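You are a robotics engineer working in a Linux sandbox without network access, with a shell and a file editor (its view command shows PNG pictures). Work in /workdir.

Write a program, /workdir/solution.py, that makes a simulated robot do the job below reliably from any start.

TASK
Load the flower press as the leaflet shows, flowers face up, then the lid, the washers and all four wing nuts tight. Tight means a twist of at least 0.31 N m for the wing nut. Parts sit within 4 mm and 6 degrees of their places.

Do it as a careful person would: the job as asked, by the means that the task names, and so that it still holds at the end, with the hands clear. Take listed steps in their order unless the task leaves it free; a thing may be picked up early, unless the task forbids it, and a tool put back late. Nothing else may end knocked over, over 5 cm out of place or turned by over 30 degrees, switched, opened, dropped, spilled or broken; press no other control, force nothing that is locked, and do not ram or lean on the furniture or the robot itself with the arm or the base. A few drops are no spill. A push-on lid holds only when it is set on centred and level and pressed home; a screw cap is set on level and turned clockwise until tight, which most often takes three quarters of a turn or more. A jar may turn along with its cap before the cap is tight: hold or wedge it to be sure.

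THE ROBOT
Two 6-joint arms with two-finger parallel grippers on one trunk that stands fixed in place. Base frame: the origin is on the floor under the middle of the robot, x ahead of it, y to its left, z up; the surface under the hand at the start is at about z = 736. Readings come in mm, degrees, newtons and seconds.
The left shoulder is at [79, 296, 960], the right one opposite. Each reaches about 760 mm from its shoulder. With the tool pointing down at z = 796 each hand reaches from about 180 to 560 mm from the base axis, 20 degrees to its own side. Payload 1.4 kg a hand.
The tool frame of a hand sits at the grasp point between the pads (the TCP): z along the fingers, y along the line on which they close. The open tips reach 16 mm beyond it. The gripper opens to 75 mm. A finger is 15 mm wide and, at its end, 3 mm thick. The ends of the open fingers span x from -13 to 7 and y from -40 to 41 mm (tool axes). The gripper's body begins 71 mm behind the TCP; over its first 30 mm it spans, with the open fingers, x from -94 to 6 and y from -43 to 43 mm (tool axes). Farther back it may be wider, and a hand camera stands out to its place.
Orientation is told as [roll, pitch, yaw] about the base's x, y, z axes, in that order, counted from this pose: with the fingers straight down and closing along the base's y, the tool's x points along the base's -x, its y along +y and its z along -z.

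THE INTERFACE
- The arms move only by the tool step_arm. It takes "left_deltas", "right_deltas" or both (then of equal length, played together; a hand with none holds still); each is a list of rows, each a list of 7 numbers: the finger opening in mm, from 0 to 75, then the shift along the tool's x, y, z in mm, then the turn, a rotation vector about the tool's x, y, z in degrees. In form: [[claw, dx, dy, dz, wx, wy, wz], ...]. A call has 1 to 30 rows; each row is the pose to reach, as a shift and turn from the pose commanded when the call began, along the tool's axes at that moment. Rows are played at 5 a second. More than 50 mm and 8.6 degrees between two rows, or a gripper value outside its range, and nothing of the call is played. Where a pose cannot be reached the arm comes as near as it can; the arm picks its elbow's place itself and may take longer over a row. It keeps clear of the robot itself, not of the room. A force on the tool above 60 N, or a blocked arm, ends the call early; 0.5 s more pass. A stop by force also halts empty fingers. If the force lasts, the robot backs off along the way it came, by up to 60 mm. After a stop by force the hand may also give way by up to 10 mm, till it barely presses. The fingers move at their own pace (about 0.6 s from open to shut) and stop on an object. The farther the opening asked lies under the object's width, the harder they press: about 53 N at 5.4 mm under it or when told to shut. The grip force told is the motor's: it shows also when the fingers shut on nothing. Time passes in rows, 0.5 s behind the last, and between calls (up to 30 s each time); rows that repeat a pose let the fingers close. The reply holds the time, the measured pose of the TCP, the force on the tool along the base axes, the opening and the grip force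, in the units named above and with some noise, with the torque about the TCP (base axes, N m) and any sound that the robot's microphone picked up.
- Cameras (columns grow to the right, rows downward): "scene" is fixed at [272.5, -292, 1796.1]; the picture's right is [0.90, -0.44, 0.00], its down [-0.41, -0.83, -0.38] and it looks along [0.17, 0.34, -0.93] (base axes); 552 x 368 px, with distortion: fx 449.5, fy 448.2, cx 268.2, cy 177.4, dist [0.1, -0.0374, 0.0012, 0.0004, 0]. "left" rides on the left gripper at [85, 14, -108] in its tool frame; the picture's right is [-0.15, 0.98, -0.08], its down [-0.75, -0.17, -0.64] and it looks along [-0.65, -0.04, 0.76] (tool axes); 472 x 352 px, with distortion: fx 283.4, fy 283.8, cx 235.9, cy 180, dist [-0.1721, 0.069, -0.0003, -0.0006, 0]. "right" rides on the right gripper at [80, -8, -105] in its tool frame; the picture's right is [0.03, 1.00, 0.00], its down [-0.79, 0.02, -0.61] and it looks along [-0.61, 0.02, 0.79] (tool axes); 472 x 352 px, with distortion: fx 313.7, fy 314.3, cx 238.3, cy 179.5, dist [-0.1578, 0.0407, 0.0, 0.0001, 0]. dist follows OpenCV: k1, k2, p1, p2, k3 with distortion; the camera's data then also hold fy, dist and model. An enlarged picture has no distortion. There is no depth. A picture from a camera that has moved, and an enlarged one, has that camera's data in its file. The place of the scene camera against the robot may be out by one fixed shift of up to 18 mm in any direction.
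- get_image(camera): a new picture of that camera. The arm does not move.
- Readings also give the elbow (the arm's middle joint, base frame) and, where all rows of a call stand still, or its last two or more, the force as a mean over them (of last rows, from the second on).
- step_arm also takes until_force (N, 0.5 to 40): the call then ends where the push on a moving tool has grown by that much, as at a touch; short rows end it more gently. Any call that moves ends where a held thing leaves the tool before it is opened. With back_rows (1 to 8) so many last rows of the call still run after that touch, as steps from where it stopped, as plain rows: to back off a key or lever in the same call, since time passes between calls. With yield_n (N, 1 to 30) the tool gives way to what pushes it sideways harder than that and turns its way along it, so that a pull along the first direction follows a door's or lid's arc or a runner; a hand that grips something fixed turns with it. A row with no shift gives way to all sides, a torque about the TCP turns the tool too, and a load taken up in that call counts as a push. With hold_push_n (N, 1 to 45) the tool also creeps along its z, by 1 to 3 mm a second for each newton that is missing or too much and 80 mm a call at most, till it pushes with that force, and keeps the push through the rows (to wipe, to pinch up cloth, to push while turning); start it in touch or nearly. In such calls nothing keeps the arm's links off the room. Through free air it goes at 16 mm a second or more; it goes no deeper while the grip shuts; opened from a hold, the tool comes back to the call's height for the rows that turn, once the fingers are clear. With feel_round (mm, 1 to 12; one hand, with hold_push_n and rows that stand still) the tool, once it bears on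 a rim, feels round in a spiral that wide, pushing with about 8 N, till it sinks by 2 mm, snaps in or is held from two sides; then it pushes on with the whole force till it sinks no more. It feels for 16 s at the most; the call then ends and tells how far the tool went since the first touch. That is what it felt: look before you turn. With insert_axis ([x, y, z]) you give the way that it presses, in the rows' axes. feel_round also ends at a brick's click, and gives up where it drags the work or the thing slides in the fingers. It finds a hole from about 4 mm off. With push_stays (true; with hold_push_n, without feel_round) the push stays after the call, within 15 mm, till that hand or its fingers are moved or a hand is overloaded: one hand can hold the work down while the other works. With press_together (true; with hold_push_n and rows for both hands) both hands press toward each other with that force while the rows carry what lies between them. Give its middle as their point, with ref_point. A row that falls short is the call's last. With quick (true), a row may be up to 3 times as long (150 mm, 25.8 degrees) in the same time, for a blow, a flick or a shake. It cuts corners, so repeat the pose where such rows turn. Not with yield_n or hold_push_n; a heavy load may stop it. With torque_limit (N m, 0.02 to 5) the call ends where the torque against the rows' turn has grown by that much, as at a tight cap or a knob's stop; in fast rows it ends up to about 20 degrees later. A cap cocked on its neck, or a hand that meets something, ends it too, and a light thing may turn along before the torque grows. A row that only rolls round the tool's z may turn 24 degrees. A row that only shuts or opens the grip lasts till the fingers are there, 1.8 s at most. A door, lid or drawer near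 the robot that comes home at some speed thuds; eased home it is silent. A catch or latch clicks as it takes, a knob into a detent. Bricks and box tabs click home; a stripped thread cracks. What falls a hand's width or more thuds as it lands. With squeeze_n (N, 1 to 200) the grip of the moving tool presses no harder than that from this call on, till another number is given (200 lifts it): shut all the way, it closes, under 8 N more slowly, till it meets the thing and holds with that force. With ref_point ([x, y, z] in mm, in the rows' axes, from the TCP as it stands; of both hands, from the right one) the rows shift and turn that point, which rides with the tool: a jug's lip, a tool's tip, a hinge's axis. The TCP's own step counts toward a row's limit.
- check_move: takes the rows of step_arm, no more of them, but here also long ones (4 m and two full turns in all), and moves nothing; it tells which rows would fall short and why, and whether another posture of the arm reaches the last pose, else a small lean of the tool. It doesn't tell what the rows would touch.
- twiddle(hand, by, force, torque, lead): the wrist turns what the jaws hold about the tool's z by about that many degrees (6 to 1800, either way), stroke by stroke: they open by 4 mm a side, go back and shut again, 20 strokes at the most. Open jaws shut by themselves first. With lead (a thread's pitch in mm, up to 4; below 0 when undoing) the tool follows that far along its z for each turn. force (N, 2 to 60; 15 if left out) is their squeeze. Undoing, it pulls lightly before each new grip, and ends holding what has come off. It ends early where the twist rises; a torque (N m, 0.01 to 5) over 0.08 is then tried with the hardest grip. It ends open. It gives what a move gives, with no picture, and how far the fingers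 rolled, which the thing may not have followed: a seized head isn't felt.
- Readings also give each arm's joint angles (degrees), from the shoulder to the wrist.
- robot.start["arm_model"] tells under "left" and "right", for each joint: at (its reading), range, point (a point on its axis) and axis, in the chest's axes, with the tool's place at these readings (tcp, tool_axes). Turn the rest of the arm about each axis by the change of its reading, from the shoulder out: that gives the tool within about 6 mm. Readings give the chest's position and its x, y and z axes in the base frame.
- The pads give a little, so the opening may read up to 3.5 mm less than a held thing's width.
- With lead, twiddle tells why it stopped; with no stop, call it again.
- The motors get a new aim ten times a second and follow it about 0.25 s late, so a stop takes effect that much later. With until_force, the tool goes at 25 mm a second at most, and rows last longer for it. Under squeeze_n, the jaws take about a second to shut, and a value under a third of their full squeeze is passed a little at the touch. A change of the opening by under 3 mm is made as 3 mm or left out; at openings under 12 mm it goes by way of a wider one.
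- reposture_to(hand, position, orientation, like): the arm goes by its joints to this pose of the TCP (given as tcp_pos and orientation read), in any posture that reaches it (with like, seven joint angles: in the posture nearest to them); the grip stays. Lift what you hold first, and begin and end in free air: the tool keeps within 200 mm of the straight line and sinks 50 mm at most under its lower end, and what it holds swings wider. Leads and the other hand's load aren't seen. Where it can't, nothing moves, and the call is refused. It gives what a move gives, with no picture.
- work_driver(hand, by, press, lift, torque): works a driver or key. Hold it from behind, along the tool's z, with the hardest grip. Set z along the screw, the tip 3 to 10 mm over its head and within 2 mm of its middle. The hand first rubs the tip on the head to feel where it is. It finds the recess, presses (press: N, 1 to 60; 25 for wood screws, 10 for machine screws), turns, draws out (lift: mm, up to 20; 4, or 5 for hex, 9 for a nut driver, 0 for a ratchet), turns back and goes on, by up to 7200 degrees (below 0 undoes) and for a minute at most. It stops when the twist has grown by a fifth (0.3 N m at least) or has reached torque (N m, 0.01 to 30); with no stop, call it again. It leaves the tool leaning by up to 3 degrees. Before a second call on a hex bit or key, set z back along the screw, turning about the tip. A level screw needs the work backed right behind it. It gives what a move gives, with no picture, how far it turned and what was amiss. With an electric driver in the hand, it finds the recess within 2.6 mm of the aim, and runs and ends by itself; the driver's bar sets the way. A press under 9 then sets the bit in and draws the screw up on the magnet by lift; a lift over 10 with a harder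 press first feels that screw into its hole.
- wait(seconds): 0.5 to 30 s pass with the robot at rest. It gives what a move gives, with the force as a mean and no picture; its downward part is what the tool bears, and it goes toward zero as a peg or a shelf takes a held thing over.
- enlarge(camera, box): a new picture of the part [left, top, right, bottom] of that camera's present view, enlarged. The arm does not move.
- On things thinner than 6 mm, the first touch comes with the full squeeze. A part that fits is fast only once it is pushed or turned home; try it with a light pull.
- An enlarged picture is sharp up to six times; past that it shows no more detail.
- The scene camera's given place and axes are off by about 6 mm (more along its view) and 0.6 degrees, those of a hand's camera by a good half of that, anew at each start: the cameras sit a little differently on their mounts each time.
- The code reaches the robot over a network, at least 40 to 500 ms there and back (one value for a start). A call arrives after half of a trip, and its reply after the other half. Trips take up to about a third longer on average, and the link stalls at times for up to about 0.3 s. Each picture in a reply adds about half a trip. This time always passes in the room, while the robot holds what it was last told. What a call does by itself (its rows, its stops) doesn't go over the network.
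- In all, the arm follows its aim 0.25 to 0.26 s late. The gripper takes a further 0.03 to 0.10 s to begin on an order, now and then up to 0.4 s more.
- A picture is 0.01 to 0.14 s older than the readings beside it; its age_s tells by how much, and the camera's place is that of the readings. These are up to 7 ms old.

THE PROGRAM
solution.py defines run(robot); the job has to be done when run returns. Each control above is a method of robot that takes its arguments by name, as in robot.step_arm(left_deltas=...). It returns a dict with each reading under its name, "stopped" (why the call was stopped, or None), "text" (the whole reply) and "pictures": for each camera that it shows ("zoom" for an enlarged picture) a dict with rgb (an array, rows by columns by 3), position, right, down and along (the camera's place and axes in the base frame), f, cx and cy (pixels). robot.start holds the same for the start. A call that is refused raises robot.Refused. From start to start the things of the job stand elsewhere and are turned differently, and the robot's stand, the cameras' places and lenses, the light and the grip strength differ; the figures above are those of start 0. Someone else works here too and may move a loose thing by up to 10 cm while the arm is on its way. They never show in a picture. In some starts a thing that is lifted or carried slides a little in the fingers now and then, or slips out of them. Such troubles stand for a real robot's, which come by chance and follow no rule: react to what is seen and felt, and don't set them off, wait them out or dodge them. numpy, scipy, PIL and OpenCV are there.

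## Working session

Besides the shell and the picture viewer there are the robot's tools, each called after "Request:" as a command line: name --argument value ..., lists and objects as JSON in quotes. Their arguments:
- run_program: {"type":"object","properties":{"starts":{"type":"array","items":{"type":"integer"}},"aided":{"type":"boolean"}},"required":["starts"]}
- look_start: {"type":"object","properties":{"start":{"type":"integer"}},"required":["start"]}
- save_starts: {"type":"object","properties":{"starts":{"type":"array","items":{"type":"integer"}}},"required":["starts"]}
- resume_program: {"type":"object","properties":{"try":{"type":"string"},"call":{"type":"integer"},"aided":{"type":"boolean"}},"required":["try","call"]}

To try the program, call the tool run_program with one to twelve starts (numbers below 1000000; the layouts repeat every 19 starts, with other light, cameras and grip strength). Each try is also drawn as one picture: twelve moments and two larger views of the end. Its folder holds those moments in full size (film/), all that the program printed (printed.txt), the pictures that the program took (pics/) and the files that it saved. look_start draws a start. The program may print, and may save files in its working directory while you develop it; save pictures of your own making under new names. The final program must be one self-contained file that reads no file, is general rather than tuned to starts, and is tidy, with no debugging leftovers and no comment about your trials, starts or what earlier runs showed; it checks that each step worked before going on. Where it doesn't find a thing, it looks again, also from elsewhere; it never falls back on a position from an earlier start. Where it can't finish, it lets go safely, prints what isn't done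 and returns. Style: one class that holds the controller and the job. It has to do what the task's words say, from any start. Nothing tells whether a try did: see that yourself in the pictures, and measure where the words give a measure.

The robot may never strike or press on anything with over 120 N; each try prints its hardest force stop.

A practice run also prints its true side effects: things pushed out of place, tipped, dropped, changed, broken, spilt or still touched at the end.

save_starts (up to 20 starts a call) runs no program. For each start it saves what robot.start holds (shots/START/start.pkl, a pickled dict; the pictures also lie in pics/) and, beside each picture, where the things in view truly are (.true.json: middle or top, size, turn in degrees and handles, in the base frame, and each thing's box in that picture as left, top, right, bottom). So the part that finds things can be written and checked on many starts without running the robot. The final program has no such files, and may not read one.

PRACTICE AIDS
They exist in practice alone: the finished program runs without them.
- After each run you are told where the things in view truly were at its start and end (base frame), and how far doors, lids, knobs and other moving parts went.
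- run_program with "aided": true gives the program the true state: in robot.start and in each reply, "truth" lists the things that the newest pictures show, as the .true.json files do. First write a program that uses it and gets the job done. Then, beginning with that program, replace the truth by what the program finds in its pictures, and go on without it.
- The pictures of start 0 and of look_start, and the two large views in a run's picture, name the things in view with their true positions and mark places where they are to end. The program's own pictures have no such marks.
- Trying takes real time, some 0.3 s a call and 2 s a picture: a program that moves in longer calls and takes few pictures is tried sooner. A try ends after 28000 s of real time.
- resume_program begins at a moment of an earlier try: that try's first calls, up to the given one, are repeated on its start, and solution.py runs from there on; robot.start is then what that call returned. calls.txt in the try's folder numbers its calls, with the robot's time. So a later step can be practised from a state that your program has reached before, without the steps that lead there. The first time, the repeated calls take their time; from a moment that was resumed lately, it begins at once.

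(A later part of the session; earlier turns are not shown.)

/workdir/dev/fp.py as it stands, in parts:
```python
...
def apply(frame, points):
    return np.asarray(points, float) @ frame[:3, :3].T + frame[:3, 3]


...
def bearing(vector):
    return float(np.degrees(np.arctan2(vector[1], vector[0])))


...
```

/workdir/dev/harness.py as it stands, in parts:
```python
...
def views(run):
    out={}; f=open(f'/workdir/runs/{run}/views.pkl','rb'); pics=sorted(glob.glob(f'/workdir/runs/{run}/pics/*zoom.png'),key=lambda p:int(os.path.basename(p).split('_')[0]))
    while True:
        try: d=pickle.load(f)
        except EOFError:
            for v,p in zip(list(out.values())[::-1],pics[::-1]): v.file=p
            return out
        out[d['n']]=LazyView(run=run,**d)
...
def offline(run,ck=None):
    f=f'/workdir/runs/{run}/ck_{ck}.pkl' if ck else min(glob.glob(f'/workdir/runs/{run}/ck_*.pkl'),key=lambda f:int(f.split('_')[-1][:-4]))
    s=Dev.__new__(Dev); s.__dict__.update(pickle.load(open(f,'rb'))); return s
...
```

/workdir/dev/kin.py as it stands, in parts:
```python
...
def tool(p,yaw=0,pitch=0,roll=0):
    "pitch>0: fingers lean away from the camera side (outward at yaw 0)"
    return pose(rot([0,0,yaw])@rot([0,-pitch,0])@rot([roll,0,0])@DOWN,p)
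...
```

```bash
cd /workdir && cat dev/harness.py dev/ed.py build.py solution.py; cat runs/024_start0/log.txt | cut -c1-220 | head -150
```

```text
import pickle,os,time,glob,traceback
from fp import *
np.set_printoptions(precision=2,suppress=True,linewidth=200)
T0=time.time()
class Dev(FlowerPress):
    budget=600
    def __init__(s,robot,resume=None):
        global T0; T0=time.time()
        if resume:
            s.__dict__.update(pickle.load(open('/workdir/runs/'+resume,'rb'))); s.robot=robot
            if 'left_tcp_pos' in robot.start: s.now=robot.start
        else:
            super().__init__(robot); s.n=0; s.truth0=robot.start.get('truth'); s.key='%.0f_%.0f_%.0f'%tuple(s.scene_pose[:3,3])
        s.vfile=open('views.pkl','ab')
    def call(s,control,**kw):
        s.n+=1
        if time.time()-T0>Dev.budget: Dev.budget=1e9; raise KeyError('dev budget')
        r=super().call(control,**kw)
        if r.get('truth'): s.truth=r['truth']
        if control not in('enlarge','get_image'):
            odd=[l for l in r['text'].split('\n') if not l.startswith(('time_s','left_','right_','chest','left joints','right joints'))]
            if odd: print('  [%d %s]'%(s.n,control),odd)
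        return r
    def look(s,*a,**k):
        v=super().look(*a,**k); v.n=s.n; v.truth=getattr(s,'truth',None)
        d=dict(v.__dict__); d.pop('rgb'); pickle.dump(d,s.vfile); s.vfile.flush(); return v
    def mark(s,name):
        s.call('wait',seconds=0.5)
        pickle.dump({k:v for k,v in s.__dict__.items() if k not in('robot','vfile')},open(f'ck_{s.n}.pkl','wb')); print('CK',name,s.n,'t=%.0f real=%.0f'%(s.now['time_s'],time.time()-T0))
    def calibrate(s):
        f=f'/workdir/cache/{s.key}.pkl'
        if os.path.exists(f):
            d=pickle.load(open(f,'rb')); s.table=d['table']; s.table_tone=d['tone']
            for a in s.arms: a.offset,a.foot,a.mount=d[a.name]; s.anchor(a); s.park(a)
        else:
            super().calibrate()
            d=dict(table=s.table,tone=s.table_tone,**{a.name:(a.offset,a.foot,a.mount) for a in s.arms})
            pickle.dump(d,open(s.key+'.cal','wb'))
            try: pickle.dump(d,open(f,'wb'))
            except OSError: pass
    def see(s):
        s.call('get_image',camera='scene'); T=list(s.truth)
        for c in('left','right'):
            s.call('get_image',camera=c); T+=[t for t in s.truth if not any(t['name']==u['name'] and norm(np.array(t['centre'])-u['centre'])<3 for u in T)]
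        s.truth=T
    def tp(s,name,near=None):
        s.see(); t=s.true(name,near,True)[0]; print('   T',t['name'],t['centre'],t['yaw'],t['tilt']); return np.array(t['centre']),t['yaw']
    def ft(s,a): return np.r_[s.now.get(a.name+'_mean force',s.now[a.name+'_force']),s.now[a.name+'_ft_torque']]
    def true(s,name,near=None,fresh=False):
        T=[t for t in (s.truth if fresh else s.truth0) if name in t['name'] and ('tray' in name or 'tray' not in t['name'])]
        if near is not None: T.sort(key=lambda t:norm(np.array(t['centre'][:2])-near[:2]))
        return T
def views(run):
    out={}; f=open(f'/workdir/runs/{run}/views.pkl','rb'); pics=sorted(glob.glob(f'/workdir/runs/{run}/pics/*zoom.png'),key=lambda p:int(os.path.basename(p).split('_')[0]))
    while True:
        try: d=pickle.load(f)
        except EOFError:
            for v,p in zip(list(out.values())[::-1],pics[::-1]): v.file=p
            return out
        out[d['n']]=LazyView(run=run,**d)
class LazyView(Record):
    def __getattr__(s,k):
        if k!='rgb': raise AttributeError(k)
        s.rgb=cv2.imread(s.file)[...,::-1].copy(); return s.rgb
def offline(run,ck=None):
    f=f'/workdir/runs/{run}/ck_{ck}.pkl' if ck else min(glob.glob(f'/workdir/runs/{run}/ck_*.pkl'),key=lambda f:int(f.split('_')[-1][:-4]))
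    s=Dev.__new__(Dev); s.__dict__.update(pickle.load(open(f,'rb'))); return s
def grid(v,frame,half,pitch,step):
    "picture on the xy plane of frame; rows x, columns y, grid lines every step"
    n=[int(2*h/pitch) for h in half]
    im=np.ascontiguousarray(FlowerPress.rectify(v,frame@pose(None,[-half[0],-half[1],0]),n,pitch)[...,::-1]); o=im.copy()
    for a in np.arange(-(max(half)//step),max(half)//step+1)*step:
        r,c=int(round((a+half[0])/pitch)),int(round((a+half[1])/pitch))
        cv2.line(o,(0,r),(n[1],r),(255,255,0)); cv2.line(o,(c,0),(c,n[0]),(255,255,0))
        for i in(im,o): cv2.putText(i,'%g'%a,(0,r),0,0.35,(0,0,255)); cv2.putText(i,'%g'%a,(c,10),0,0.35,(0,0,255))
    return cv2.addWeighted(im,.7,o,.3,0)
def overlay(s,v,things,z=1):
    im=cv2.resize(np.ascontiguousarray(v.rgb[...,::-1]),None,fx=z,fy=z)
    for t in things:
        for p in s.project(v,s.outline(t,v)[0]): cv2.circle(im,tuple((((p+.5)*z-.5)*16).astype(int)),8,(0,255,0),-1,cv2.LINE_AA,4)
    return im
def label(im,t):
    cv2.putText(im,t,(2,12),0,.45,(0,0,255)); return im
def from_truth(s,t):
    n=t['name']; kind='base' if 'base' in n else 'lid' if 'lid' in n else 'washer' if 'washer' in n else 'nut' if 'nut' in n else 'card'
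    return s.make_thing(kind,pose(spin(t['yaw']),np.array(t['centre'])-UP*t['size'][2]/2),n.split()[0] if kind=='card' else None)
import os; os.chdir('/workdir')
def sub(f,a,b):
    import glob
    f=glob.glob(f'src/{f}*.py')[0] if not f.endswith('.py') else f
    t=open(f).read(); assert a in t,(f,a); open(f,'w').write(t.replace(a,b))
def method(f,name,text):
    "replace method by text"
    import glob,re
    f=glob.glob(f'src/{f}*.py')[0]; t=open(f).read()
    m=re.search(r'(    @\w+\n)*    def %s\('%name,t); e=re.search(r'\n\n    (def|@|# --)',t[m.end():])
    open(f,'w').write(t[:m.start()]+(text.strip('\n')+'\n\n' if text else '')+(t[m.end()+e.start()+2:] if e else ''))
import glob,sys
parts=[open(f).read().rstrip('\n')+'\n' for f in sorted(glob.glob('/workdir/src/*.py'))]
text='\n'.join(parts)
open('/workdir/dev/fp.py','w').write(text)
if len(sys.argv)>1: open('/workdir/solution.py','w').write(text)
import sys; sys.path.insert(0,'/workdir/dev')
from harness import *
def run(robot):
    sys.stdout=open('log.txt','w',buffering=1); Dev.budget=1100
    s=Dev(robot,resume='018_start0/ck_610.pkl')
    try:
        lid=s.fitted[-1]; lid.parts=s.make_thing('lid',None).parts; lid.seat[2,3]=47.25*s.scale
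        s.press.parts=[solid(apply(lid.seat,p.points*s.scale)/s.scale) for p in lid.parts]+s.make_thing('base',None).parts
        for t in s.things: t.tried=[]
        for x,y in s.STUDS: s.install('washer',[x,y,56]); s.mark('washer')
        for x,y in s.STUDS: s.install('nut',[x,y,65]); s.mark('nut')
        nut=s.fitted[-1]; arm=s.nearer_arm(nut.frame[:3,3]); Y=s.turning_range(arm,nut); print(arm.name,Y[0],Y[-1]); hi=Y[0]-15
        for k in range(8):
            w=bearing((s.press.frame@nut.seat)[:,0]); a=Y[0]-(Y[0]-w)%180
            if k==0: s.travel(arm,s.astride(nut,a,10),42)
            else: s.twist(arm,nut,hi-180,a,10,20)
            s.see_press(s.look(arm)); s.see_nut(arm,nut); t=s.true('wing nut',nut.frame[:3,3],True)[0]; print('   T',t['foot_top_z'],t['yaw'],t['tilt'])
            a+=wrap(bearing(nut.frame[:,0])-a,180)
            s.move(arm,s.astride(nut,a),step=4); s.settle(arm,s.astride(nut,a),(0,0,14),0.8,2,3)
            print('stroke',k,'%.0f'%a,s.grip(arm,0,squeeze_n=30)); s.twist(arm,nut,a,hi-180); print('  ',s.opening(arm),s.ft(arm),gap(s.astride(nut,hi-180),s.hand(arm)))
            s.grip(arm,42,2)
        s.mark('end')
    except Exception: traceback.print_exc(file=sys.stdout); s.mark('fail')
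   spot washer 0.78 0.86 [ 531.3  -163.13  751.32] -0 0
   spot washer 0.75 0.81 [ 528.05 -220.51  751.4 ] -0 0
   spot washer 0.75 0.84 [ 533.18 -104.23  751.43] -0 0
   spot washer 0.78 0.85 [535.05 -52.52 751.49] -1 0
grasp washer [ 528.05 -220.51  751.4 ] ('right', [(0, 0, -4.5), 270, 0, 0, 0], 32, '1.4')
   spot washer 0.51 0.84 [ 527.35 -222.35  751.49] -0 0
   settled [-0.02  0.27  0.15  0.66  0.17 -0.15] [ 3.27 57.01 70.99 53.09 88.9  90.99]
   settled [ 0.14  0.2   0.2   0.66  0.17 -0.29] [ 3.27 57.01 70.99 53.09 88.9  90.99]
  seized 16.2 [-0.28 -0.51 -1.33 -0.68  0.08  0.03]
   held 0.92 1 [ 0.93 -0.09 -1.49 -0.4  -0.44 -0.15] 16.0
   held 0.96 1 [ 0.45 -0.04 -0.73 -0.13  0.31  0.2 ] 16.0
   stud 0.95 [ 0.37 -0.64] -0.4307317703475064
   bring 75.7 True [-0.17 -0.12 -0.64  0.2   0.2   0.88] 672
   held 0.96 1 [-0.3   0.05  0.38 -0.09  0.51 -0.28] 16.0
   stud 0.92 [0.11 0.23] -1.108919587304058
   off [-2.01  0.65 -0.94 -0.12 -0.21  0.72]
   bring 75.7 True [-0.07 -0.04  0.13 -0.53 -0.8  -0.36] 679
   held 0.96 1 [ 0.03  0.02 -0.03 -0.13  0.3  -0.2 ] 16.0
   stud 0.86 [0.02 0.1 ] -1.039442526693506
   off [ 0.44 -0.04  0.17 -0.79 -1.01 -0.67]
   bring 72.2 True [ 0.08 -0.54  0.33 -0.61 -1.13  0.24] 685
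   bring 64.7 False [-0.1  -0.46 -1.83  0.03 -0.25 -0.1 ] 687
   held 0.92 1 [ 0.25  0.01 -0.31 -0.31  0.56 -0.1 ] 16.0
   stud 0.92 [-0.18 -0.41] -0.6170400566714989
  gate -7.3 -9.0 [ 0.35  0.75 10.63  0.77 -0.16  0.23] [-0.2   0.4  -0.2  -0.02 -0.02  0.03] 689
   support 0.87
  sits True [ 0.57  0.22 -0.06  0.06 -0.23  0.04]
CK washer 695 t=957 real=127
grasp washer [ 531.3  -163.13  751.32] ('right', [(0, 0, -4.5), 105, 0, 0, 0], 32, '1.5')
   spot washer 0.56 0.87 [ 529.88 -162.66  751.33] -1 0
   settled [ 0.24  0.1   0.34 -0.07  0.14 -0.03] [ 20.87  63.3   58.71  58.92  87.96 -86.59]
   settled [ 0.22 -0.05  0.37 -0.07  0.14 -0.09] [ 20.87  63.3   58.71  58.92  87.96 -86.59]
  seized 17.1 [ 0.29  0.11 -1.08  0.06 -0.1   0.23]
   held 0.91 1 [ 1.13 -0.13 -1.68  0.38 -0.1  -0.09] 16.0
   held 0.64 9 [ 2.67 -0.1  -1.15 -0.35 -1.79 -0.01] 16.0
   stud 0.89 [-0.21  0.  ] 0.0698206377689985
   bring 75.7 False [ 1.28  4.79 -0.63  0.16 -0.3   7.08] 722
   held 0.93 1 [-1.92  0.07  1.91 -0.07  3.05 -0.04] 16.0
   stud 0.00 [0. 0.] -0.47765928444164274
   off [1.54 4.73 0.79 1.05 2.62 6.92]
   bring 75.7 False [1.22 4.36 0.09 0.92 2.72 6.92] 735
   held 0.93 1 [-0.21  0.02  0.28 -0.08 -0.24  0.02] 16.0
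   stud 0.00 [0. 0.] -1.0823190833609715
   off [ 1.33  4.29 -0.23  0.93  2.47  6.92]
   bring 75.7 False [ 1.33  4.29 -0.23  0.93  2.47  6.92] 748
   held 0.93 1 [-0.09  0.01  0.14 -0.06 -0.11  0.07] 16.0
   stud 0.00 [0. 0.] -1.1170924338194936
   off [ 1.41  4.3  -0.12  0.97  2.34  6.99]
   bring 75.7 False [ 1.41  4.3  -0.12  0.97  2.34  6.99] 761
   held 0.93 1 [-0.05  0.01  0.07 -0.05 -0.09  0.01] 16.0
   stud 0.00 [0. 0.] -1.1415793969173365
   off [ 1.46  4.29 -0.07  0.99  2.25  7.  ]
   bring 75.7 False [ 1.46  4.29 -0.07  0.99  2.25  7.  ] 774
   held 0.92 1 [-0.   -0.    0.    0.01 -0.02  0.06] 16.0
   stud 0.00 [0. 0.] -1.1535826076008107
   off [ 1.47  4.3  -0.08  0.97  2.23  7.06]
   bring 72.2 False [ 1.32  4.59 -2.75  0.01  0.37  8.07] 783
   bring 64.7 False [-1.49  2.29 -9.87 -0.33  0.83  8.07] 785
   held 0.94 1 [-0.02 -0.    0.07  0.09 -0.   -0.18] 16.0
   stud 0.00 [0. 0.] -0.9839265721656147
  gate 0.6 -9.0 [-1.43 -2.54 18.55 -0.57 -0.76 -7.94] [-2.8  -2.1   4.1   0.01 -0.01 -0.03] 787
   bring 77.7 False [ 0.11  0.94 -0.91 -0.26  1.28  7.39] 788
   bring 75.7 False [0.77 2.45 0.46 0.4  1.11 7.34] 799
   held 0.93 1 [-0.01 -0.01  0.01  0.05 -0.01  0.08] 16.0
   stud 0.90 [0.1  0.18] -0.37578255613937017
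   off [1.43 2.5  1.08 0.35 1.11 7.35]
   bring 75.7 False [0.96 2.87 0.75 0.45 1.27 7.35] 812
   held 0.93 1 [ 0.03 -0.   -0.05 -0.02  0.03  0.04] 16.0
   stud 0.91 [0.07 0.05] -1.001581381819733
   off [0.68 2.63 0.08 0.49 1.3  7.35]
   bring 75.7 False [0.68 2.63 0.08 0.49 1.3  7.35] 825
   held 0.93 1 [-0.01  0.    0.01  0.01 -0.03  0.05] 16.0
   stud 0.90 [-0.01  0.06] -1.0305563426883282
   off [0.63 2.66 0.06 0.47 1.28 7.4 ]
   bring 75.7 False [0.63 2.66 0.06 0.47 1.28 7.4 ] 838
   held 0.93 1 [ 0.    0.    0.   -0.04  0.03  0.07] 16.0
   stud 0.89 [-0.02  0.05] -1.0412816932495161
   off [0.57 2.67 0.05 0.52 1.3  7.47]
   bring 75.7 False [0.97 3.11 0.02 0.62 1.22 7.47] 851
   held 0.93 1 [ 0.03 -0.01 -0.05 -0.12  0.04 -0.03] 16.0
   stud 0.89 [ 0.02 -0.18] -0.8641443965353801
   off [1.36 3.24 0.14 0.75 1.22 7.46]
   bring 72.2 False [ 1.05  3.87 -2.82  0.96  1.32  7.46] 859
   bring 64.7 False [-1.57  3.78 -9.67  0.28  1.27  7.96] 861
   held 0.93 1 [ 0.06  0.   -0.16  0.14 -0.3  -0.01] 16.0
   stud 0.00 [ 0. -0.] -0.728990613654787
  gate 0.7 -9.0 [-2.8  -3.76 18.61 -0.93 -0.41 -8.05] [-4.8  -2.7   3.6   0.01 -0.07  0.01] 863
   bring 77.7 False [2.22 5.17 0.73 0.01 0.03 8.06] 865
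   bring 75.7 False [ 2.5   5.06 -0.62  0.02  0.09  8.08] 877
   held 0.92 1 [ 0.06  0.   -0.11  0.23  0.1  -0.06] 16.0
   stud 0.93 [-0.01 -0.06] -0.571388110735711
   off [ 2.98  4.51 -0.58 -0.18  0.25  7.98]
   bring 75.7 False [ 1.56  4.58 -0.95 -0.01  0.13  8.14] 891
   held 0.92 1 [-0.04  0.01  0.06 -0.09 -0.12 -0.07] 16.0
   stud 0.00 [0. 0.] -0.45968316970345313
   off [ 1.81  4.98 -0.78  0.05 -0.01  8.13]
   bring 75.7 False [ 1.77  4.86  0.22  0.06 -0.08  8.14] 905
   held 0.92 1 [-0.01 -0.01  0.01 -0.1   0.03 -0.08] 16.0
   stud 0.00 [0. 0.] -0.37133070175025296
   off [ 1.83  4.95  0.32  0.16 -0.08  8.05]
   bring 75.7 False [ 1.83  4.95  0.32  0.16 -0.08  8.05] 918
   held 0.92 1 [ 0.09 -0.01 -0.12 -0.1   0.18 -0.06] 16.0
   stud 0.00 [0. 0.] -0.3643071894556442
   off [1.74 4.96 0.21 0.3  0.06 7.98]
   bring 75.7 False [1.74 4.96 0.21 0.3  0.06 7.98] 931
   held 0.92 1 [ 0.07 -0.   -0.11 -0.03  0.08 -0.1 ] 16.0
   stud 0.00 [0. 0.] -0.387391082084946
   off [1.66 4.98 0.08 0.35 0.13 7.88]
   bring 72.2 False [ 1.2   4.27 -2.69 -0.04  0.12  7.97] 940
   bring 64.7 False [-1.    2.83 -9.48 -0.33  0.5   8.  ] 942
   held 0.92 1 [-0.15  0.01  0.21  0.25 -0.3   0.01] 16.0
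   stud 0.00 [0. 0.] -0.8054378401488975
  gate 0.7 -9.0 [-1.94 -4.06 18.6   0.04 -0.71 -8.1 ] [-3.1  -2.    4.8   0.03  0.03  0.03] 944
   bring 77.7 False [ 0.04  1.02  0.63 -0.44  0.77  7.45] 945
   bring 75.7 False [0.74 4.95 0.39 0.43 0.03 7.46] 956
   held 0.92 1 [ 0.02  0.   -0.05  0.13  0.1  -0.08] 16.0
   stud 0.95 [ 0.   -0.05] -0.257580616317
   off [1.51 4.63 0.88 0.34 0.16 7.27]
   bring 75.7 False [1.57 4.68 0.48 0.29 0.2  7.26] 969
   held 0.92 1 [ 0.05 -0.02 -0.07  0.09  0.08 -0.03] 16.0
   stud 0.95 [ 0.12 -0.13] -0.9308171609787905
   off [ 1.25  4.25 -0.26  0.23  0.31  7.21]
   bring 75.7 False [ 1.25  4.25 -0.26  0.23  0.31  7.21] 982
   held 0.92 1 [-0.02  0.01  0.03 -0.04 -0.11  0.06] 16.0
   stud 0.93 [-0.03  0.05] -0.9787130759045795
   off [ 1.19  4.27 -0.28  0.24  0.19  7.27]
   bring 75.7 False [ 1.19  4.27 -0.28  0.24  0.19  7.27] 995
   held 0.92 1 [ 0.01  0.   -0.01 -0.03  0.03  0.05] 16.0
   stud 0.92 [-0.03  0.04] -0.986229935133224
   off [ 1.14  4.29 -0.3   0.28  0.22  7.31]
   bring 75.7 False [ 1.14  4.29 -0.3   0.28  0.22  7.31] 1008
   held 0.91 1 [-0.01 -0.    0.01 -0.01 -0.03  0.04] 16.0
   stud 0.92 [ 0.   -0.01] -0.9843402631667004
   off [ 1.14  4.27 -0.29  0.29  0.19  7.35]
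   bring 72.2 False [ 0.74  3.5  -2.68 -0.04  0.35  7.35] 1017
   bring 64.7 False [-1.04  1.78 -0.61 -0.13  0.29  7.39] 1019
   held 0.93 1 [ 0.09 -0.01 -0.1   0.05  0.18  0.08] 16.0
   stud 0.89 [-0.01  0.22] -0.8500380318276939
  gate -8.4 -9.0 [-0.42 -1.01  9.48 -0.37 -0.33 -7.36] [-1.7  -1.5  -0.1  -0.02  0.   -0.04] 1021
   support 0.86
  sits True [-0.08 -0.46 -0.29 -0.32 -0.81  0.12]
CK washer 1027 t=1431 real=802
grasp washer [ 533.18 -104.23  751.43] ('right', [(0, 0, -4.5), 270, 0, 0, 0], 32, '2.4')
   spot washer 0.58 0.91 [ 532.29 -106.78  751.3 ] -1 0
   settled [ 1.53  0.31  1.1   0.08 -0.02  0.24] [ 16.68  63.59  58.31  59.22  88.01 105.11]
   settled [-0.35 -0.19 -0.43 -0.02  0.3   0.22] [ 16.66  63.61  57.92  59.21  88.02 105.11]
  seized 16.8 [-0.36  0.44  0.76  0.04 -0.38  0.14]
   held 0.92 1 [ 0.73 -0.05 -1.19 -0.33 -0.39 -0.01] 16.8
   held 0.96 1 [ 0.38 -0.04 -0.44  0.06  1.21 -0.01] 16.5
   stud 0.94 [-0.22 -1.33] -0.1470421740235679
```

```bash
cd /workdir && cat > tmp/a.py <<'E'
import sys; sys.path.insert(0,'dev')
from harness import *
V=views('024_start0')
s=offline('024_start0',695)
print(s.right.range.T)
for n,v in V.items():
    if 700<n<800 and v.angles is not None: print(n,v.angles,v.tool[:3,3],bearing(-v.tool[:,0]), apply(v.tool,s.BULGES)[:,0], (v.frame[:3,3]))
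print(s.press.frame)
E
python3 tmp/a.py; sed -n 150,400p runs/024_start0/log.txt | cut -c1-200 | grep -v "held\|stud\|bring\|off \["
```

```text
[[-148.  -88.    2.  -88.    2. -118.]
 [ 173.  118.  175.   88.  178.  118.]]
702 [ 20.75  63.42  58.73  58.9   87.97 -86.53] [ 529.17 -160.99  761.03] 104.73837537733952 [517.38 468.9  592.69 451.87 558.25 529.17] [ 556.34 -239.84  876.48]
704 [ 20.75  63.42  58.89  58.78  87.97 -86.53] [ 528.82 -161.13  760.38] 104.73855425234701 [517.18 468.59 592.38 451.57 557.95 528.82] [ 556.06 -239.95  875.83]
706 [ 20.75  61.55  56.69  62.79  87.97 -86.54] [ 530.04 -160.51  785.09] 104.75272236476258 [518.13 469.75 593.53 452.69 559.07 530.04] [ 557.18 -239.38  900.54]
708 [  55.46   31.27   99.96   49.81   87.3  -114.36] [310.13   4.33 828.11] 167.2730389164063 [267.7  302.99 331.19 206.48 230.71 310.13] [392.85  -7.21 943.47]
709 [  55.46   31.27   99.96   49.81   87.3  -114.36] [310.13   4.33 828.11] 167.2730389164063 [267.7  302.99 331.19 206.48 230.71 310.13] [392.85  -7.21 943.47]
723 [  46.22   26.2   110.7    43.55   88.97 -117.33] [339.27 -63.33 820.07] 161.0129463385741 [291.28 323.37 365.02 230.47 266.27 339.27] [416.98 -82.86 937.82]
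724 [  46.22   26.2   110.7    43.55   88.97 -117.33] [339.27 -63.33 820.07] 161.0129463385741 [291.28 323.37 365.02 230.47 266.27 339.27] [416.98 -82.86 937.82]
736 [  46.22   26.08  110.7    43.49   88.97 -117.34] [339.57 -62.99 820.76] 161.01617491212858 [291.1  323.55 365.19 230.63 266.41 339.57] [417.06 -82.75 938.62]
737 [  46.22   26.08  110.7    43.49   88.97 -117.34] [339.57 -62.99 820.76] 161.01617491212858 [291.1  323.55 365.19 230.63 266.41 339.57] [417.06 -82.75 938.62]
749 [  46.22   26.08  110.7    43.49   88.97 -117.34] [339.57 -62.99 820.76] 161.01617491212858 [291.1  323.55 365.19 230.63 266.41 339.57] [417.06 -82.75 938.62]
750 [  46.22   26.08  110.7    43.49   88.97 -117.34] [339.57 -62.99 820.76] 161.01617491212858 [291.1  323.55 365.19 230.63 266.41 339.57] [417.06 -82.75 938.62]
762 [  46.22   26.08  110.7    43.49   88.97 -117.34] [339.57 -62.99 820.76] 161.01617491212858 [291.1  323.55 365.19 230.63 266.41 339.57] [417.06 -82.75 938.62]
763 [  46.22   26.08  110.7    43.49   88.97 -117.34] [339.57 -62.99 820.76] 161.01617491212858 [291.1  323.55 365.19 230.63 266.41 339.57] [417.06 -82.75 938.62]
775 [  46.22   26.08  110.7    43.49   88.97 -117.34] [339.57 -62.99 820.76] 161.01617920721912 [291.1  323.55 365.19 230.63 266.41 339.57] [417.06 -82.75 938.62]
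776 [  46.22   26.08  110.7    43.49   88.97 -117.34] [339.57 -62.99 820.76] 161.01617920721912 [291.1  323.55 365.19 230.63 266.41 339.57] [417.06 -82.75 938.62]
786 [  45.18   26.76  109.63   43.79   87.07 -117.36] [342.77 -61.19 819.62] 160.01476959920902 [300.25 327.17 370.91 235.26 272.86 342.77] [422.55 -85.17 935.14]
787 [  45.18   26.76  109.63   43.79   87.07 -117.36] [342.77 -61.19 819.62] 160.01476959920902 [300.25 327.17 370.91 235.26 272.86 342.77] [422.55 -85.17 935.14]
[[  0.46  -0.89  -0.   342.81]
 [  0.89   0.46   0.    -0.13]
 [ -0.    -0.     1.   734.88]
 [  0.     0.     0.     1.  ]]
  gate -9.6 -9.0 [-0.22  0.46  8.32 -0.09 -0.27  0.03] [ 0.   -0.5  -0.2  -0.04 -0.06 -0.01] 1060
   support 0.88
  sits True [ 0.16 -0.58  0.11 -0.5  -1.18  0.13]
CK washer 1066 t=1479 real=861
grasp washer [535.05 -52.52 751.49] ('right', [(0, 0, -4.5), 270, 0, 0, 0], 32, '3.9')
   spot washer 0.54 0.91 [534.84 -55.53 751.28] -0 0
   settled [ 0.55  0.43  0.51  0.18 -0.24  0.05] [ 22.13  71.12  43.12  67.12  87.89 110.19]
   settled [ 0.36  0.37  0.54  0.18 -0.24  0.05] [ 22.13  71.12  43.12  67.12  87.89 110.19]
  seized 17.1 [-0.24 -1.13 -2.26 -0.3   0.51 -0.28]
  gate -7.6 -9.0 [ 0.27  0.03 10.29  1.35 -0.1  -0.52] [-1.6  -1.7   0.6   0.    0.01 -0.01] 1089
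   support 0.89
  sits True [ 0.16  0.13 -0.22 -0.19  0.43 -0.03]
CK washer 1095 t=1515 real=902
grasp nut [ 317.01 -186.15  742.62] ('right', [(0, 0, 9), 120, 0, 0, 0], 45.0, '46.4')
   spot nut 0.44 0.89 [ 317.56 -186.29  742.12] -65 98
   settled [ 0.32  0.21 -0.28 -0.11 -0.39 -0.04] [ 27.12  32.56 120.78  28.21  87.51 -30.5 ]
   settled [ 0.46  0.02 -0.28 -0.11 -0.39 -0.03] [ 27.12  32.56 120.78  28.21  87.51 -30.5 ]
  seized 29.7 [-1.75  0.31  0.96  0.1   0.39 -3.85]
   spot nut 0.53 0.69 [ 316.41 -184.33  742.61] -60 96
grasp nut [ 316.41 -184.33  742.61] ('right', [(0, 0, 13), 90, 0, 0, 0], 45, '24.4')
   spot nut 0.48 0.78 [ 317.71 -184.81  742.09] -57 97
   settled [-0.4  -0.64 -0.39 -0.04 -0.26  0.45] [ 24.72  32.97 120.11  28.42  87.78 -11.89]
   settled [-0.66 -0.37 -0.43 -0.04 -0.26  0.5 ] [ 24.72  32.97 120.11  28.42  87.78 -11.89]
  seized 30.5 [ 0.29 -0.44  1.15  0.    0.23  4.59]
   spot nut 0.53 0.69 [ 315.86 -185.65  742.63] -59 95
grasp nut [ 315.86 -185.65  742.63] ('right', [(0, 0, 9), 20, 0, 0, 0], 35.0, '38.2')
   spot nut 0.56 0.90 [ 316.97 -185.98  742.26] -60 97
   settled [ 1.03  0.38  0.16 -0.15 -0.46 -0.03] [ 15.58  30.26 125.3   26.11  87.72  52.28]
   settled [ 0.62  0.37  0.06 -0.15 -0.44  0.04] [ 15.49  30.3  125.22  26.21  87.73  52.28]
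  seized 17.1 [  0.15   0.14   0.16   0.04   0.52 -22.25]
   spot nut 0.47 0.73 [ 314.61 -186.28  742.44] -36 96
grasp nut [ 314.61 -186.28  742.44] ('right', [(0, 0, 13), 90, 0, 20, 0], 45, '20.5')
   spot nut 0.32 0.80 [ 313.52 -185.77  741.76] -35 99
   settled [ 1.17  0.36 -0.69  0.15  0.21  0.06] [ 21.12  19.96 142.12   1.79  77.19 -35.3 ]
   settled [ 1.08  0.47 -0.86  0.09  0.14  0.  ] [ 21.26  20.03 142.02   1.91  77.17 -35.29]
   settled [ 1.18  0.88 -1.08  0.11  0.09  0.1 ] [ 21.05  20.04 141.98   1.98  77.08 -35.3 ]
  seized 30.5 [-0.79 -1.84  1.42 -0.07  0.07  3.11]
   spot nut 0.45 0.74 [ 312.98 -186.42  742.58] -37 95
grasp nut [ 312.98 -186.42  742.58] ('right', [(0, 0, 9), 0, 0, 20, 0], 30.0, '37.2')
   spot nut 0.44 0.94 [ 312.03 -186.97  742.57] -39 96
   settled [ 0.33  0.14  0.32  0.27 -0.47 -0.01] [ 26.71  22.52 136.35  14.53 106.4   62.4 ]
   settled [-0.28  0.41  0.15  0.27 -0.47  0.02] [ 26.71  22.52 136.35  14.53 106.4   62.4 ]
  seized 17.1 [ 0.38  0.35  0.73 -0.4   0.49 -2.27]
   spot nut 0.44 0.82 [ 318.14 -189.98  742.48] 2 96
grasp nut [ 318.14 -189.98  742.48] ('right', [(0, 0, 9), 0, 0, 20, 0], 30.0, '36.6')
   spot nut 0.50 0.94 [ 316.81 -190.15  742.63] 1 96
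   settled [ 0.22  0.49  0.57 -0.21 -0.6  -0.19] [ 23.53  20.52 141.22   1.12  95.39  18.88]
   settled [-0.14  0.54  0.6  -0.21 -0.6  -0.23] [ 23.53  20.52 141.22   1.12  95.39  18.88]
  seized 17.1 [-0.25  0.37 -0.39  0.17  0.6  -2.24]
   spot nut 0.62 0.83 [ 318.39 -193.42  741.89] 2 116
grasp nut [ 318.39 -193.42  741.89] None
   spot nut 0.62 0.81 [ 318.55 -193.64  741.93] 2 115
grasp nut [ 318.55 -193.64  741.93] None
   spot nut 0.64 0.82 [ 318.82 -193.82  741.88] 2 116
grasp nut [ 318.82 -193.82  741.88] None
   spot nut 0.64 0.80 [ 318.27 -193.75  741.89] 2 116
grasp nut [ 318.27 -193.75  741.89] None
   spot nut 0.63 0.82 [ 318.91 -193.91  741.85] 2 116
grasp nut [ 318.91 -193.91  741.85] ('right', [(0, 0, 9), 40, 0, 0, 0], 40.0, '44.4')
   spot nut 0.57 0.91 [ 318.37 -193.34  741.73] 2 117
   settled [ 0.27  0.58  0.11  0.55 -0.64 -0.25] [ 24.62  33.29 119.77  29.07  88.09 -20.59]
   settled [-0.13  0.31  0.11  0.55 -0.64 -0.35] [ 24.62  33.29 119.77  29.07  88.09 -20.59]
  seized 26.3 [ 2.15 -1.47 -0.42 -0.56  0.63 -1.9 ]
Traceback (most recent call last):
  File "solution.py", line 11, in run
    for x,y in s.STUDS: s.install('nut',[x,y,65]); s.mark('nut')
                        ~~~~~~~~~^^^^^^^^^^^^^^^^
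  File "/workdir/dev/fp.py", line 1589, in install
    arm = self.fetch(kind, face, lambda *how: best_seat(*how)[0])
  File "/workdir/dev/fp.py", line 1410, in fetch
    self.set_aside(thing)
    ~~~~~~~~~~~~~~^^^^^^^
  File "/workdir/dev/fp.py", line 1440, in set_aside
    self.put_down(arm, nut.taken_at if tool is None else tool)
    ~~~~~~~~~~~~~^^^^^^^^^^^^^^^^^^^^^^^^^^^^^^^^^^^^^^^^^^^^^
  File "/workdir/dev/fp.py", line 1447, in put_down
    self.let_go(arm)
    ~~~~~~~~~~~^^^^^
  File "/workdir/dev/fp.py", line 1395, in let_go
    self.move(arm, shifted(self.hand(arm), 35 * UP), step=8)
    ~~~~~~~~~^^^^^^^^^^^^^^^^^^^^^^^^^^^^^^^^^^^^^^^^^^^^^^^
  File "/workdir/dev/fp.py", line 338, in move
    return self.drive(arm, [q for leg in legs for q in self.line(arm, *leg, step)], claw, **options)
           ~~~~~~~~~~^^^^^^^^^^^^^^^^^^^^^^^^^^^^^^^^^^^^^^^^^^^^^^^^^^^^^^^^^^^^^^^^^^^^^^^^^^^^^^^
  File "/workdir/dev/fp.py", line 333, in drive
    return self.track(arm, motors or [arm.q], claw, **options)
           ~~~~~~~~~~^^^^^^^^^^^^^^^^^^^^^^^^^^^^^^^^^^^^^^^^^
  File "/workdir/dev/fp.py", line 305, in track
    if not self.send(arm, aims, claw, **options):
           ~~~~~~~~~^^^^^^^^^^^^^^^^^^^^^^^^^^^^
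  File "/workdir/dev/fp.py", line 288, in send
    reply = self.call("step_arm", **{arm.name + "_deltas": deltas}, **options)
  File "/workdir/dev/harness.py", line 17, in call
    if time.time()-T0>Dev.budget: Dev.budget=1e9; raise KeyError('dev budget')
                                                  ^^^^^^^^^^^^^^^^^^^^^^^^^^^^
KeyError: 'dev budget'
CK fail 1256 t=1752 real=1101
```

```bash
cd /workdir && cat src/40_calibrate.py src/52_leaflet.py; grep -n "7[0-2][0-9] " runs/024_start0/calls.txt | head -30 | cut -c1-250
```

```text
    # ------------------------------------------------------------------ calibration

    # x, distance from the middle, height of the tool, yaw inward, pitch, roll
    TOUR = [(230, 300, 200, 0, -12, 0), (290, 230, 190, 25, -12, 0), (320, 170, 170, 55, -12, 8),
            (280, 120, 150, 90, -5, -10), (310, 70, 150, 115, -15, 10), (290, 10, 130, 135, 0, -8),
            (320, 110, 100, 85, -15, -12), (260, 30, 110, 55, 5, 15), (220, 130, 90, 15, -20, -10),
            (280, 100, 140, -20, -15, 12), (290, 170, 100, -55, 0, -12), (260, 220, 150, -80, -20, 10),
            (330, 260, 120, -100, -10, -12), (260, 330, 90, -50, -25, 0), (250, 310, 110, 0, -5, 15),
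            (320, 350, 100, 50, -15, -15), (430, 330, 130, 85, -5, 12), (380, 220, 170, 100, 0, 0)]
    FINGER_MARK = np.array([6.6, 1.4, 12.2])
    MAP_CORNER = np.array([110.0, -520.0])
    MAP_SHAPE = (520, 1160)

    def calibrate(self):
        """Finds the arms' true geometry, the cameras' mounts and the table's height.

        Both hands photograph the table from many postures; its grain has to agree in all pictures.
        """
        views, marks = [], []
        for arm in self.arms:
            self.anchor(arm)
            self.park(arm)
        for arm in self.arms:
            for number, (x, y, height, yaw, pitch, roll) in enumerate(self.TOUR):
                place = [x, y * arm.side, self.table + height]
                self.swing(arm, self.aimed(place, -yaw * arm.side, pitch, roll * arm.side), claw=75)
                views.append(self.look(arm))
                if number in (6, 8, 11):
                    for side in (-1, 1):
                        mark = (self.FINGER_MARK + [0, self.opening(arm) / 2, 0]) * [1, side, 1]
                        view = self.look(arm, apply(self.hand(arm), self.around(mark, 16)))
                        marks.append((view, mark))
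            self.park(arm)
        self.fit_arms(views, marks)
        self.learn_table_tone(views + [self.look()])

    def learn_table_tone(self, views):
        """Notes the colour in which each camera shows the bare table."""
        spots = np.array(list(product(range(180, 340, 8), range(-380, 500, 8), [self.table])))
        for name in self.lenses:
            tones = np.vstack([self.sample(self.tone(view), self.project(view, spots[self.in_sight(view, spots)]))
                               for view in views if view.name == name])
            tones = tones[(tones[:, 2] > 4.5) & (tones[:, 2] < 5.4)]
            if len(tones):
                self.table_tone[name] = np.median(tones, axis=0)

    def find_fingertip(self, view, mark):
        """Direction in the camera's axes to the end of a dark finger before a light ground."""
        grey = blur(view.rgb.astype(np.float32).mean(2), 1.0)
        level = cv2.threshold(grey.astype(np.uint8), 0, 1, cv2.THRESH_OTSU)[0]
        along = unit(np.diff(self.project(view, apply(view.tool, [mark, mark + [1, 0, 0.5]])), axis=0))[0]
        scale = view.f / 150
        for _ in range(2):
            labels = ndimage.label(grey < level)[0]
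            if not labels[-1].any():
                return None
            finger = np.argwhere(labels == np.bincount(labels[-1])[1:].argmax() + 1)[:, ::-1]
            end = finger[finger @ along > (finger @ along).max() - scale].mean(0)
            patch = cv2.getRectSubPix(grey, (int(10 * scale),) * 2, tuple(end))
            dark, light = np.percentile(patch, [8, 70])
            level = (dark + light) / 2
        if light < dark + 25 or norm(end - self.project(view, apply(view.tool, mark))) > 14 * scale:
            return None
        return (end - view.centre) / view.f

    def grain(self, view, coarse):
        """The table's grain and paint specks as seen from above, and where the table shows."""
        plane = pose(None, [*self.MAP_CORNER, self.table])
        flat = self.rectify(view, plane, self.MAP_SHAPE, 1.0).astype(np.float32)
        rows, columns = np.ogrid[:flat.shape[0], :flat.shape[1]]
        under = view.frame[:2, 3] - self.MAP_CORNER
        tone = np.log(flat + 10)
        light, warmth = tone.mean(2), blur(tone[..., 0] - tone[..., 2], 1.5)
        bare = (np.hypot(rows - under[0], columns - under[1]) < 360) & (flat[..., 2] < 250) & (light > 4.2)
        likely = bare & (light > 4.8) & (warmth > -0.05)
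        if likely.sum() < 500:
            return np.zeros_like(flat, np.float16), np.zeros_like(bare)
        bare &= np.abs(warmth - np.median(warmth[likely])) < 0.22
        bare &= (np.abs(blur(light, 1) - blur(light, 3)) < 0.06) & (light > np.median(light[likely]) - 0.7)
        bare = cv2.erode(bare.astype(np.float32), np.ones((9, 9)))

        def band(image, fine, broad):
            sharp, soft = (blur(image * bare, sigma) / (blur(bare, sigma) + 1e-4) for sigma in (fine, broad))
            return (sharp - soft) * bare

        layers = [np.clip(band(light, *((1.2, 3.5) if coarse else (0.7, 2.5))), -0.03, 0.03),
                  2.0 * band(tone[..., 0] - tone[..., 1], 1.2 + coarse, 5 + 3 * coarse),
                  1.5 * band(tone[..., 2] - tone[..., 1], 1.2 + coarse, 5 + 3 * coarse)]
        return np.dstack(layers).astype(np.float16), bare > 0

    def match_grain(self, views, reach):
        """Pairs of rays from two pictures to the same spot of the table, with their weights."""
        half = 26 if reach > 15 else 20
        grains = [self.grain(view, reach > 15) for view in views]
        wide = half + reach
        pairs = []
        for row, column in product(*(range(wide, size - wide, 28) for size in self.MAP_SHAPE)):
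            def cut(image, size):
                return image[row - size:row + size, column - size:column + size].astype(np.float32)

            spot = np.r_[self.MAP_CORNER + [row, column], self.table]
            seen = [k for k, (_, bare) in enumerate(grains) if cut(bare, half).mean() > 0.75]
            nearest = min(seen, key=lambda k: norm(views[k].frame[:3, 3] - spot), default=None)
            for place, second in enumerate(seen):
                for first in {nearest, seen[place // 2], seen[place - 1]} - {second}:
                    found = self.best_shift(cut(grains[second][0], wide), cut(grains[first][0], half))
                    if found:
                        ends = [(first, spot), (second, spot + np.r_[found[0], 0])]
                        pairs.append((first, second, *(apply(inverse(views[k].frame), end) for k, end in ends),
                                      found[1]))
        return [np.array(column) for column in zip(*pairs)]

    @staticmethod
    def best_shift(image, patch):
        """Where a patch lies from an image's middle, and how sharply, as a weight matrix."""
        score = cv2.matchTemplate(image, patch, cv2.TM_CCORR_NORMED)
        peak = np.array(np.unravel_index(score.argmax(), score.shape))
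        if score.max() < 0.5 or peak.min() == 0 or peak.max() == len(score) - 1:
            return None
        top = score[peak[0] - 1:peak[0] + 2, peak[1] - 1:peak[1] + 2].astype(float)
        skew = (top[0, 0] + top[2, 2] - top[0, 2] - top[2, 0]) / 4
        bend = -np.array([[top[:, 1] @ [1, -2, 1], skew], [skew, top[1] @ [1, -2, 1]]])
        sharpness, axes = np.linalg.eigh(bend)
        if sharpness[0] < 1e-3:
            return None
        rest = np.linalg.solve(bend, [top[2, 1] - top[0, 1], top[1, 2] - top[1, 0]]) / 2
        weight = np.sqrt(np.minimum(sharpness ** 1.5 * 60 / (1.02 - top[1, 1]), 60))
        return np.clip(rest, -1.5, 1.5) + peak - len(score) // 2, (axes * weight).T

    def fit_arms(self, views, marks):
        """Bundle adjustment of both arms' errors, with the grain matched ever more closely."""
        tips = [(view.name, mark, self.find_fingertip(view, mark)) for view, mark in marks]
        tips = [tip for tip in tips if tip[2] is not None]
        per_arm = [1.2, 0.8, 0.8, 2, 2, 2.5] + [1.5] * 3 + [0.5, 1] + [5, 5, 7] + [0.6] * 3
        spread = np.r_[per_arm, per_arm, 10, np.tile([0.07, 0.04, 0.04, 0.06, 0.05, 0.05], len(views))]
        errors = np.zeros(len(spread))
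        guess = self.table
        for reach in (0, 28, 20, 8, 3):
            pairs = self.match_grain(views, reach) if reach else []
            for step in range(10):
                slope = self.place_views(views, errors, guess)
                normal, pull = np.diag(spread ** -2), errors / spread ** 2
                for rows, miss in self.tip_misses(tips, len(errors), max(3.0, 60 / 2 ** step)):
                    normal, pull = normal + rows.T @ rows, pull + rows.T @ miss
                if pairs:
                    rows, miss = self.grain_misses(views, pairs, max(1.5, 2 * reach / 1.7 ** step))
                    normal, pull = normal + slope.T @ (rows.T @ rows @ slope), pull + slope.T @ (rows.T @ miss)
                errors -= np.linalg.solve(normal, pull)
            self.place_views(views, errors, guess)
            if pairs: print(reach, len(pairs[0]), np.percentile(np.abs(miss), [50, 90]), self.table)  # DEV
        print(errors[:17], errors[17:34], len(tips), np.sqrt(np.diag(np.linalg.inv(normal)))[17:35], sep='\n')  # DEV

    def place_views(self, views, errors, guess):
        """Applies the arms' errors; returns how they move each camera and the table."""
        self.table = guess + errors[34]
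        slope = np.zeros((6 * len(views) + 1, len(errors)))
        slope[-1, 34] = 1
        for arm, first in zip(self.arms, (0, 17)):
            own = errors[first:first + 17]
            base = arm.shoulder - 60 * UP
            arm.offset = own[:6].copy()
            arm.foot = pose(rot([*own[9:11], 0]), base + own[6:9]) @ pose(None, -base)
            arm.mount = arm.told_mount @ pose(rot(own[14:]), own[11:14])
            for k, view in enumerate(views):
                if view.name == arm.name:
                    rows, loose = slope[6 * k:6 * k + 6], slice(35 + 6 * k, 41 + 6 * k)
                    tool, axes, points = self.chain(arm, view.angles + arm.offset + errors[loose])
                    view.tool = arm.foot @ tool
                    view.frame = view.tool @ arm.mount
                    rows[:, loose] = self.jacobian(axes, points, view.frame[:3, 3])
                    rows[:, first:first + 17] = np.c_[
                        rows[:, loose], np.eye(6, 3), self.jacobian(np.eye(2, 3), base, view.frame[:3, 3]),
                        np.kron(np.eye(2), view.frame[:3, :3])]
        return slope

    def tip_misses(self, tips, count, limit):
        """How far each fingertip is seen from where the camera's mount puts it, with slopes."""
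        for name, mark, seen in tips:
            first = 11 if name == "left" else 28
            point = apply(inverse(getattr(self, name).mount), mark)
            miss = (point[:2] - seen * point[2]) / 0.25
            rows = np.zeros((2, count))
            rows[:, first:first + 6] = np.c_[np.eye(2), -seen] @ np.c_[
                -np.eye(3), -np.radians(np.cross(np.eye(3), point)).T] / 0.25
            weight = (1 + miss @ miss / limit ** 2) ** -0.5
            yield rows * weight, miss * weight

    def grain_misses(self, views, pairs, limit):
        """How far apart the paired rays meet the table, with slopes by camera pose and table height."""
        frames = np.array([view.frame for view in views])
        heights = frames[:, 2, 3] - self.table
        sums = heights[pairs[0]] + heights[pairs[1]]
        misses, slopes = 0, []
        for index, ray, sign in ((pairs[0], pairs[2], 1), (pairs[1], pairs[3], -1)):
            ray = np.einsum("nij,nj->ni", frames[index, :3, :3], ray)
            ray *= -heights[index, None] / ray[:, 2:]
            slide = np.concatenate([np.broadcast_to(np.eye(2), (len(ray), 2, 2)),
                                    -ray[:, :2, None] / ray[:, 2:, None]], 2)
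            swing = np.radians(np.stack([np.cross(axis, ray) for axis in np.eye(3)], 2))
            slopes.append(sign * pairs[4] @ np.concatenate([slide, slide @ swing], 2))
            misses = misses + sign * np.einsum("nij,nj->ni", pairs[4], frames[index, :2, 3] + ray[:, :2])
        slopes = np.concatenate(slopes, 2)
        slopes[..., [2, 8]] -= (misses / sums[:, None])[..., None]
        slopes = np.concatenate([slopes, -slopes[..., 2:3] - slopes[..., 8:9]], 2)
        weight = (1 + (misses ** 2).sum(1, keepdims=True) / limit ** 2) ** -0.5
        columns = np.c_[6 * pairs[0][:, None] + np.arange(6), 6 * pairs[1][:, None] + np.arange(6),
                        np.full(len(misses), 6 * len(views))]
        rows = sparse.csr_matrix(((slopes * weight[..., None]).ravel(), np.repeat(columns, 2, 0).ravel(),
                                  13 * np.arange(2 * len(misses) + 1)))
        return rows, (misses * weight).ravel()
    # ------------------------------------------------------------------ the leaflet

    CELL = np.array([86.0, 79.0])

    def read_leaflet(self):
        """The faces of the cards from the bottom of the stack up."""
        for (arm, y), distance in product(((self.left, 100), (self.right, 0)), (520, 560)):
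            self.peer(arm, np.array([830, y, self.table + 135]), distance, 0, 54)
            likeness, sheet = self.find_leaflet(self.look(arm))
            self.peer(arm, np.array([830, y, self.table + 215]), distance, 0, 54)
            cells = [sheet @ pose(None, [*self.CELL * divmod(step - 1, 5), 0]) for step in (3, 5, 7)]
            corners = [(*self.CELL * corner, 0) for corner in product((0, 1), repeat=2)]
            pink, yellow = np.array([self.read_cell(self.look(arm, apply(cell, corners)), cell) for cell in cells]).T
            lead = min(np.diff(np.sort(pink))[-1], np.diff(np.sort(yellow))[-1])
            print('leaflet', likeness, pink, yellow)  # DEV
            if likeness > 0.55 and lead > 0.07 and pink.argmax() != yellow.argmax():
                flowers = [{pink.argmax(): "daisy", yellow.argmax(): "pansy"}.get(k, "fern") for k in range(3)]
                return ["spacer"] + [face for flower in flowers for face in (flower, "spacer")]
        raise RuntimeError("the leaflet could not be read")

    def find_leaflet(self, view):
        """How well the leaflet's brown drawings are matched, and the pose of its first cell's corner."""
        pitch = 3.0
        pattern = np.zeros((self.CELL * [3, 5] / pitch).astype(int), np.float32)
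        drawings = [(self.CELL * divmod(k, 5) + [56, 40], [19, 28], 0.4) for k in range(11)]
        for middle, half, depth in drawings + [([217, 158], [28, 40], 1), ([218, 315], [34, 56], 1)]:
            pattern[tuple(slice(int((m - h) / pitch), int((m + h) / pitch)) for m, h in zip(middle, half))] = depth
        warmth = self.tone(view) @ np.float32([1, -1, 0]) + 0.25
        found = []
        for x, yaw in product(range(600, 860, 20), range(-20, 21, 5)):
            turn = spin(yaw) @ rot([0, 120, 0]) @ np.diag([1, -1, -1])
            plane = pose(turn, [x, 50, self.table]) @ pose(None, [-330, -420, 0])
            flat = self.rectify(view, plane, (120, 280), pitch, warmth)
            _, score, _, (column, row) = cv2.minMaxLoc(cv2.matchTemplate(flat, pattern, cv2.TM_CCOEFF_NORMED))
            found.append((score, plane @ pose(None, [row * pitch, column * pitch, 0])))
        return max(found, key=lambda pair: pair[0])

    def read_cell(self, view, cell):
        """How pink the pinkest and how yellow the yellowest patch in a cell's drawing is."""
        points = apply(cell, list(product(range(25, 60), range(5, 75), [0])))
        seen = self.in_sight(view, points)
        if seen.mean() < 0.7:
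            return np.nan, np.nan
        tone = self.sample(blur(self.tone(view), 2), self.project(view, points[seen]))
        red, blue, _ = (tone - np.median(tone[tone[:, 2] >= np.percentile(tone[:, 2], 75)], axis=0)).T
        return np.percentile(red + blue, 94), np.percentile(-blue - 0.5 * red, 94)
700:700 967.8 s step_arm
701:701 969.0 s step_arm
702:702 969.1 s enlarge
703:703 970.5 s step_arm
704:704 970.6 s enlarge
705:705 973.0 s step_arm
706:706 973.1 s enlarge
707:707 977.7 s step_arm
708:708 977.9 s enlarge
709:709 978.1 s enlarge
710:710 982.6 s step_arm
711:711 985.6 s step_arm
712:712 987.2 s step_arm
713:713 988.8 s step_arm
714:714 990.3 s step_arm
715:715 991.9 s step_arm
716:716 993.5 s step_arm
717:717 995.1 s step_arm
718:718 996.6 s step_arm
719:719 998.2 s step_arm
720:720 999.8 s step_arm
721:721 1001.4 s step_arm
722:722 1003.0 s step_arm
723:723 1003.0 s enlarge
724:724 1003.1 s enlarge
725:725 1004.8 s step_arm
726:726 1006.4 s step_arm
727:727 1008.0 s step_arm
728:728 1009.6 s step_arm
729:729 1011.1 s step_arm
```

```bash
cd /workdir && for d in runs/014_start* runs/018_start* runs/015_start*; do f=$(ls -tr $d/pics | head -1); echo $d $(stat -c '%w' $d/log.txt 2>/dev/null| cut -c12-19) $(stat -c '%y' $d/log.txt | cut -c12-19) $(stat -c '%y' $d/pics/$f | cut -c12-19) $(grep CK $d/log.txt | tail -1); done; cat tmp/tr.py; nproc; free -g; df -h /workdir | tail -1
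```

```text
runs/014_start0 09:05:21 09:06:56 00:00:00 CK end 79 t=117
runs/014_start1 09:05:33 09:10:08 00:00:00 CK end 171 t=267
runs/014_start2 09:06:37 09:11:24 00:00:00 CK end 171 t=290
runs/014_start3 09:06:09 09:11:13 00:00:00 CK end 171 t=276
runs/014_start4 09:06:11 09:10:55 00:00:00 CK end 171 t=246
runs/014_start5 09:05:32 09:09:30 00:00:00 CK end 167 t=242
runs/014_start6 09:05:34 09:10:23 00:00:00 CK end 171 t=277
runs/014_start7 09:06:04 09:09:57 00:00:00 CK survey 132 t=180
runs/014_start8 09:05:56 09:10:51 00:00:00 CK end 167 t=240
runs/014_start9 09:06:35 09:11:24 00:00:00 CK end 171 t=279
runs/018_start0 09:51:24 10:12:55 00:00:00 CK fail 858 t=1147 real=1291
runs/018_start2 09:51:37 10:20:05 00:00:00 CK fail 869 t=1427 real=1707
runs/018_start6 09:51:31 10:26:50 00:00:00 CK fail 1346 t=2192 real=2119
runs/018_start8 09:51:31 10:11:23 00:00:00 CK fail 847 t=1034 real=1192
runs/015_start0 09:33:19 09:40:22 00:00:00 CK arranged 301 t=493 real=424
runs/015_start1 09:33:24 09:39:30 00:00:00 CK arranged 250 t=421 real=366
runs/015_start6 09:33:19 09:36:07 00:00:00 CK fail 116 t=173 real=168
import json
def truth(i):
    out={}
    for n in ['scene','left','right']:
        d=json.load(open(f'/workdir/shots/{i}/pics/000_{n}.true.json'))
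        for t in d['things']:
            out[(t['name'],tuple(t.get('centre',t.get('top',[]))))]=t
    return list(out.values())
if __name__=='__main__':
  T={i:truth(i) for i in range(20)}
  names=sorted({t['name'] for i in T for t in T[i]})
  print(names)
  for n in names:
    if n in('spacer card','fern blotter','pansy blotter'): continue
    print(n)
    for i in T:
        s=''
        for t in T[i]:
            if t['name']==n:
                s+=' %s %s y%d t%d|'%([int(x) for x in t['centre']],[int(x) for x in t['size']] if not s else '',t['yaw'],t['tilt'])
                ex={k:v for k,v in t.items() if k not in('name','centre','size','yaw','tilt','box','foot_top_z')}
                if ex: s+=str(ex)
                if n=='thick washer': break
        if s: print(' ',i,s)
2
               total        used        free      shared  buff/cache   available
Mem:               3           0           3           0           0           3
Swap:              0           0           0
/dev/vda        252G  3.2G   79G   4% /
```

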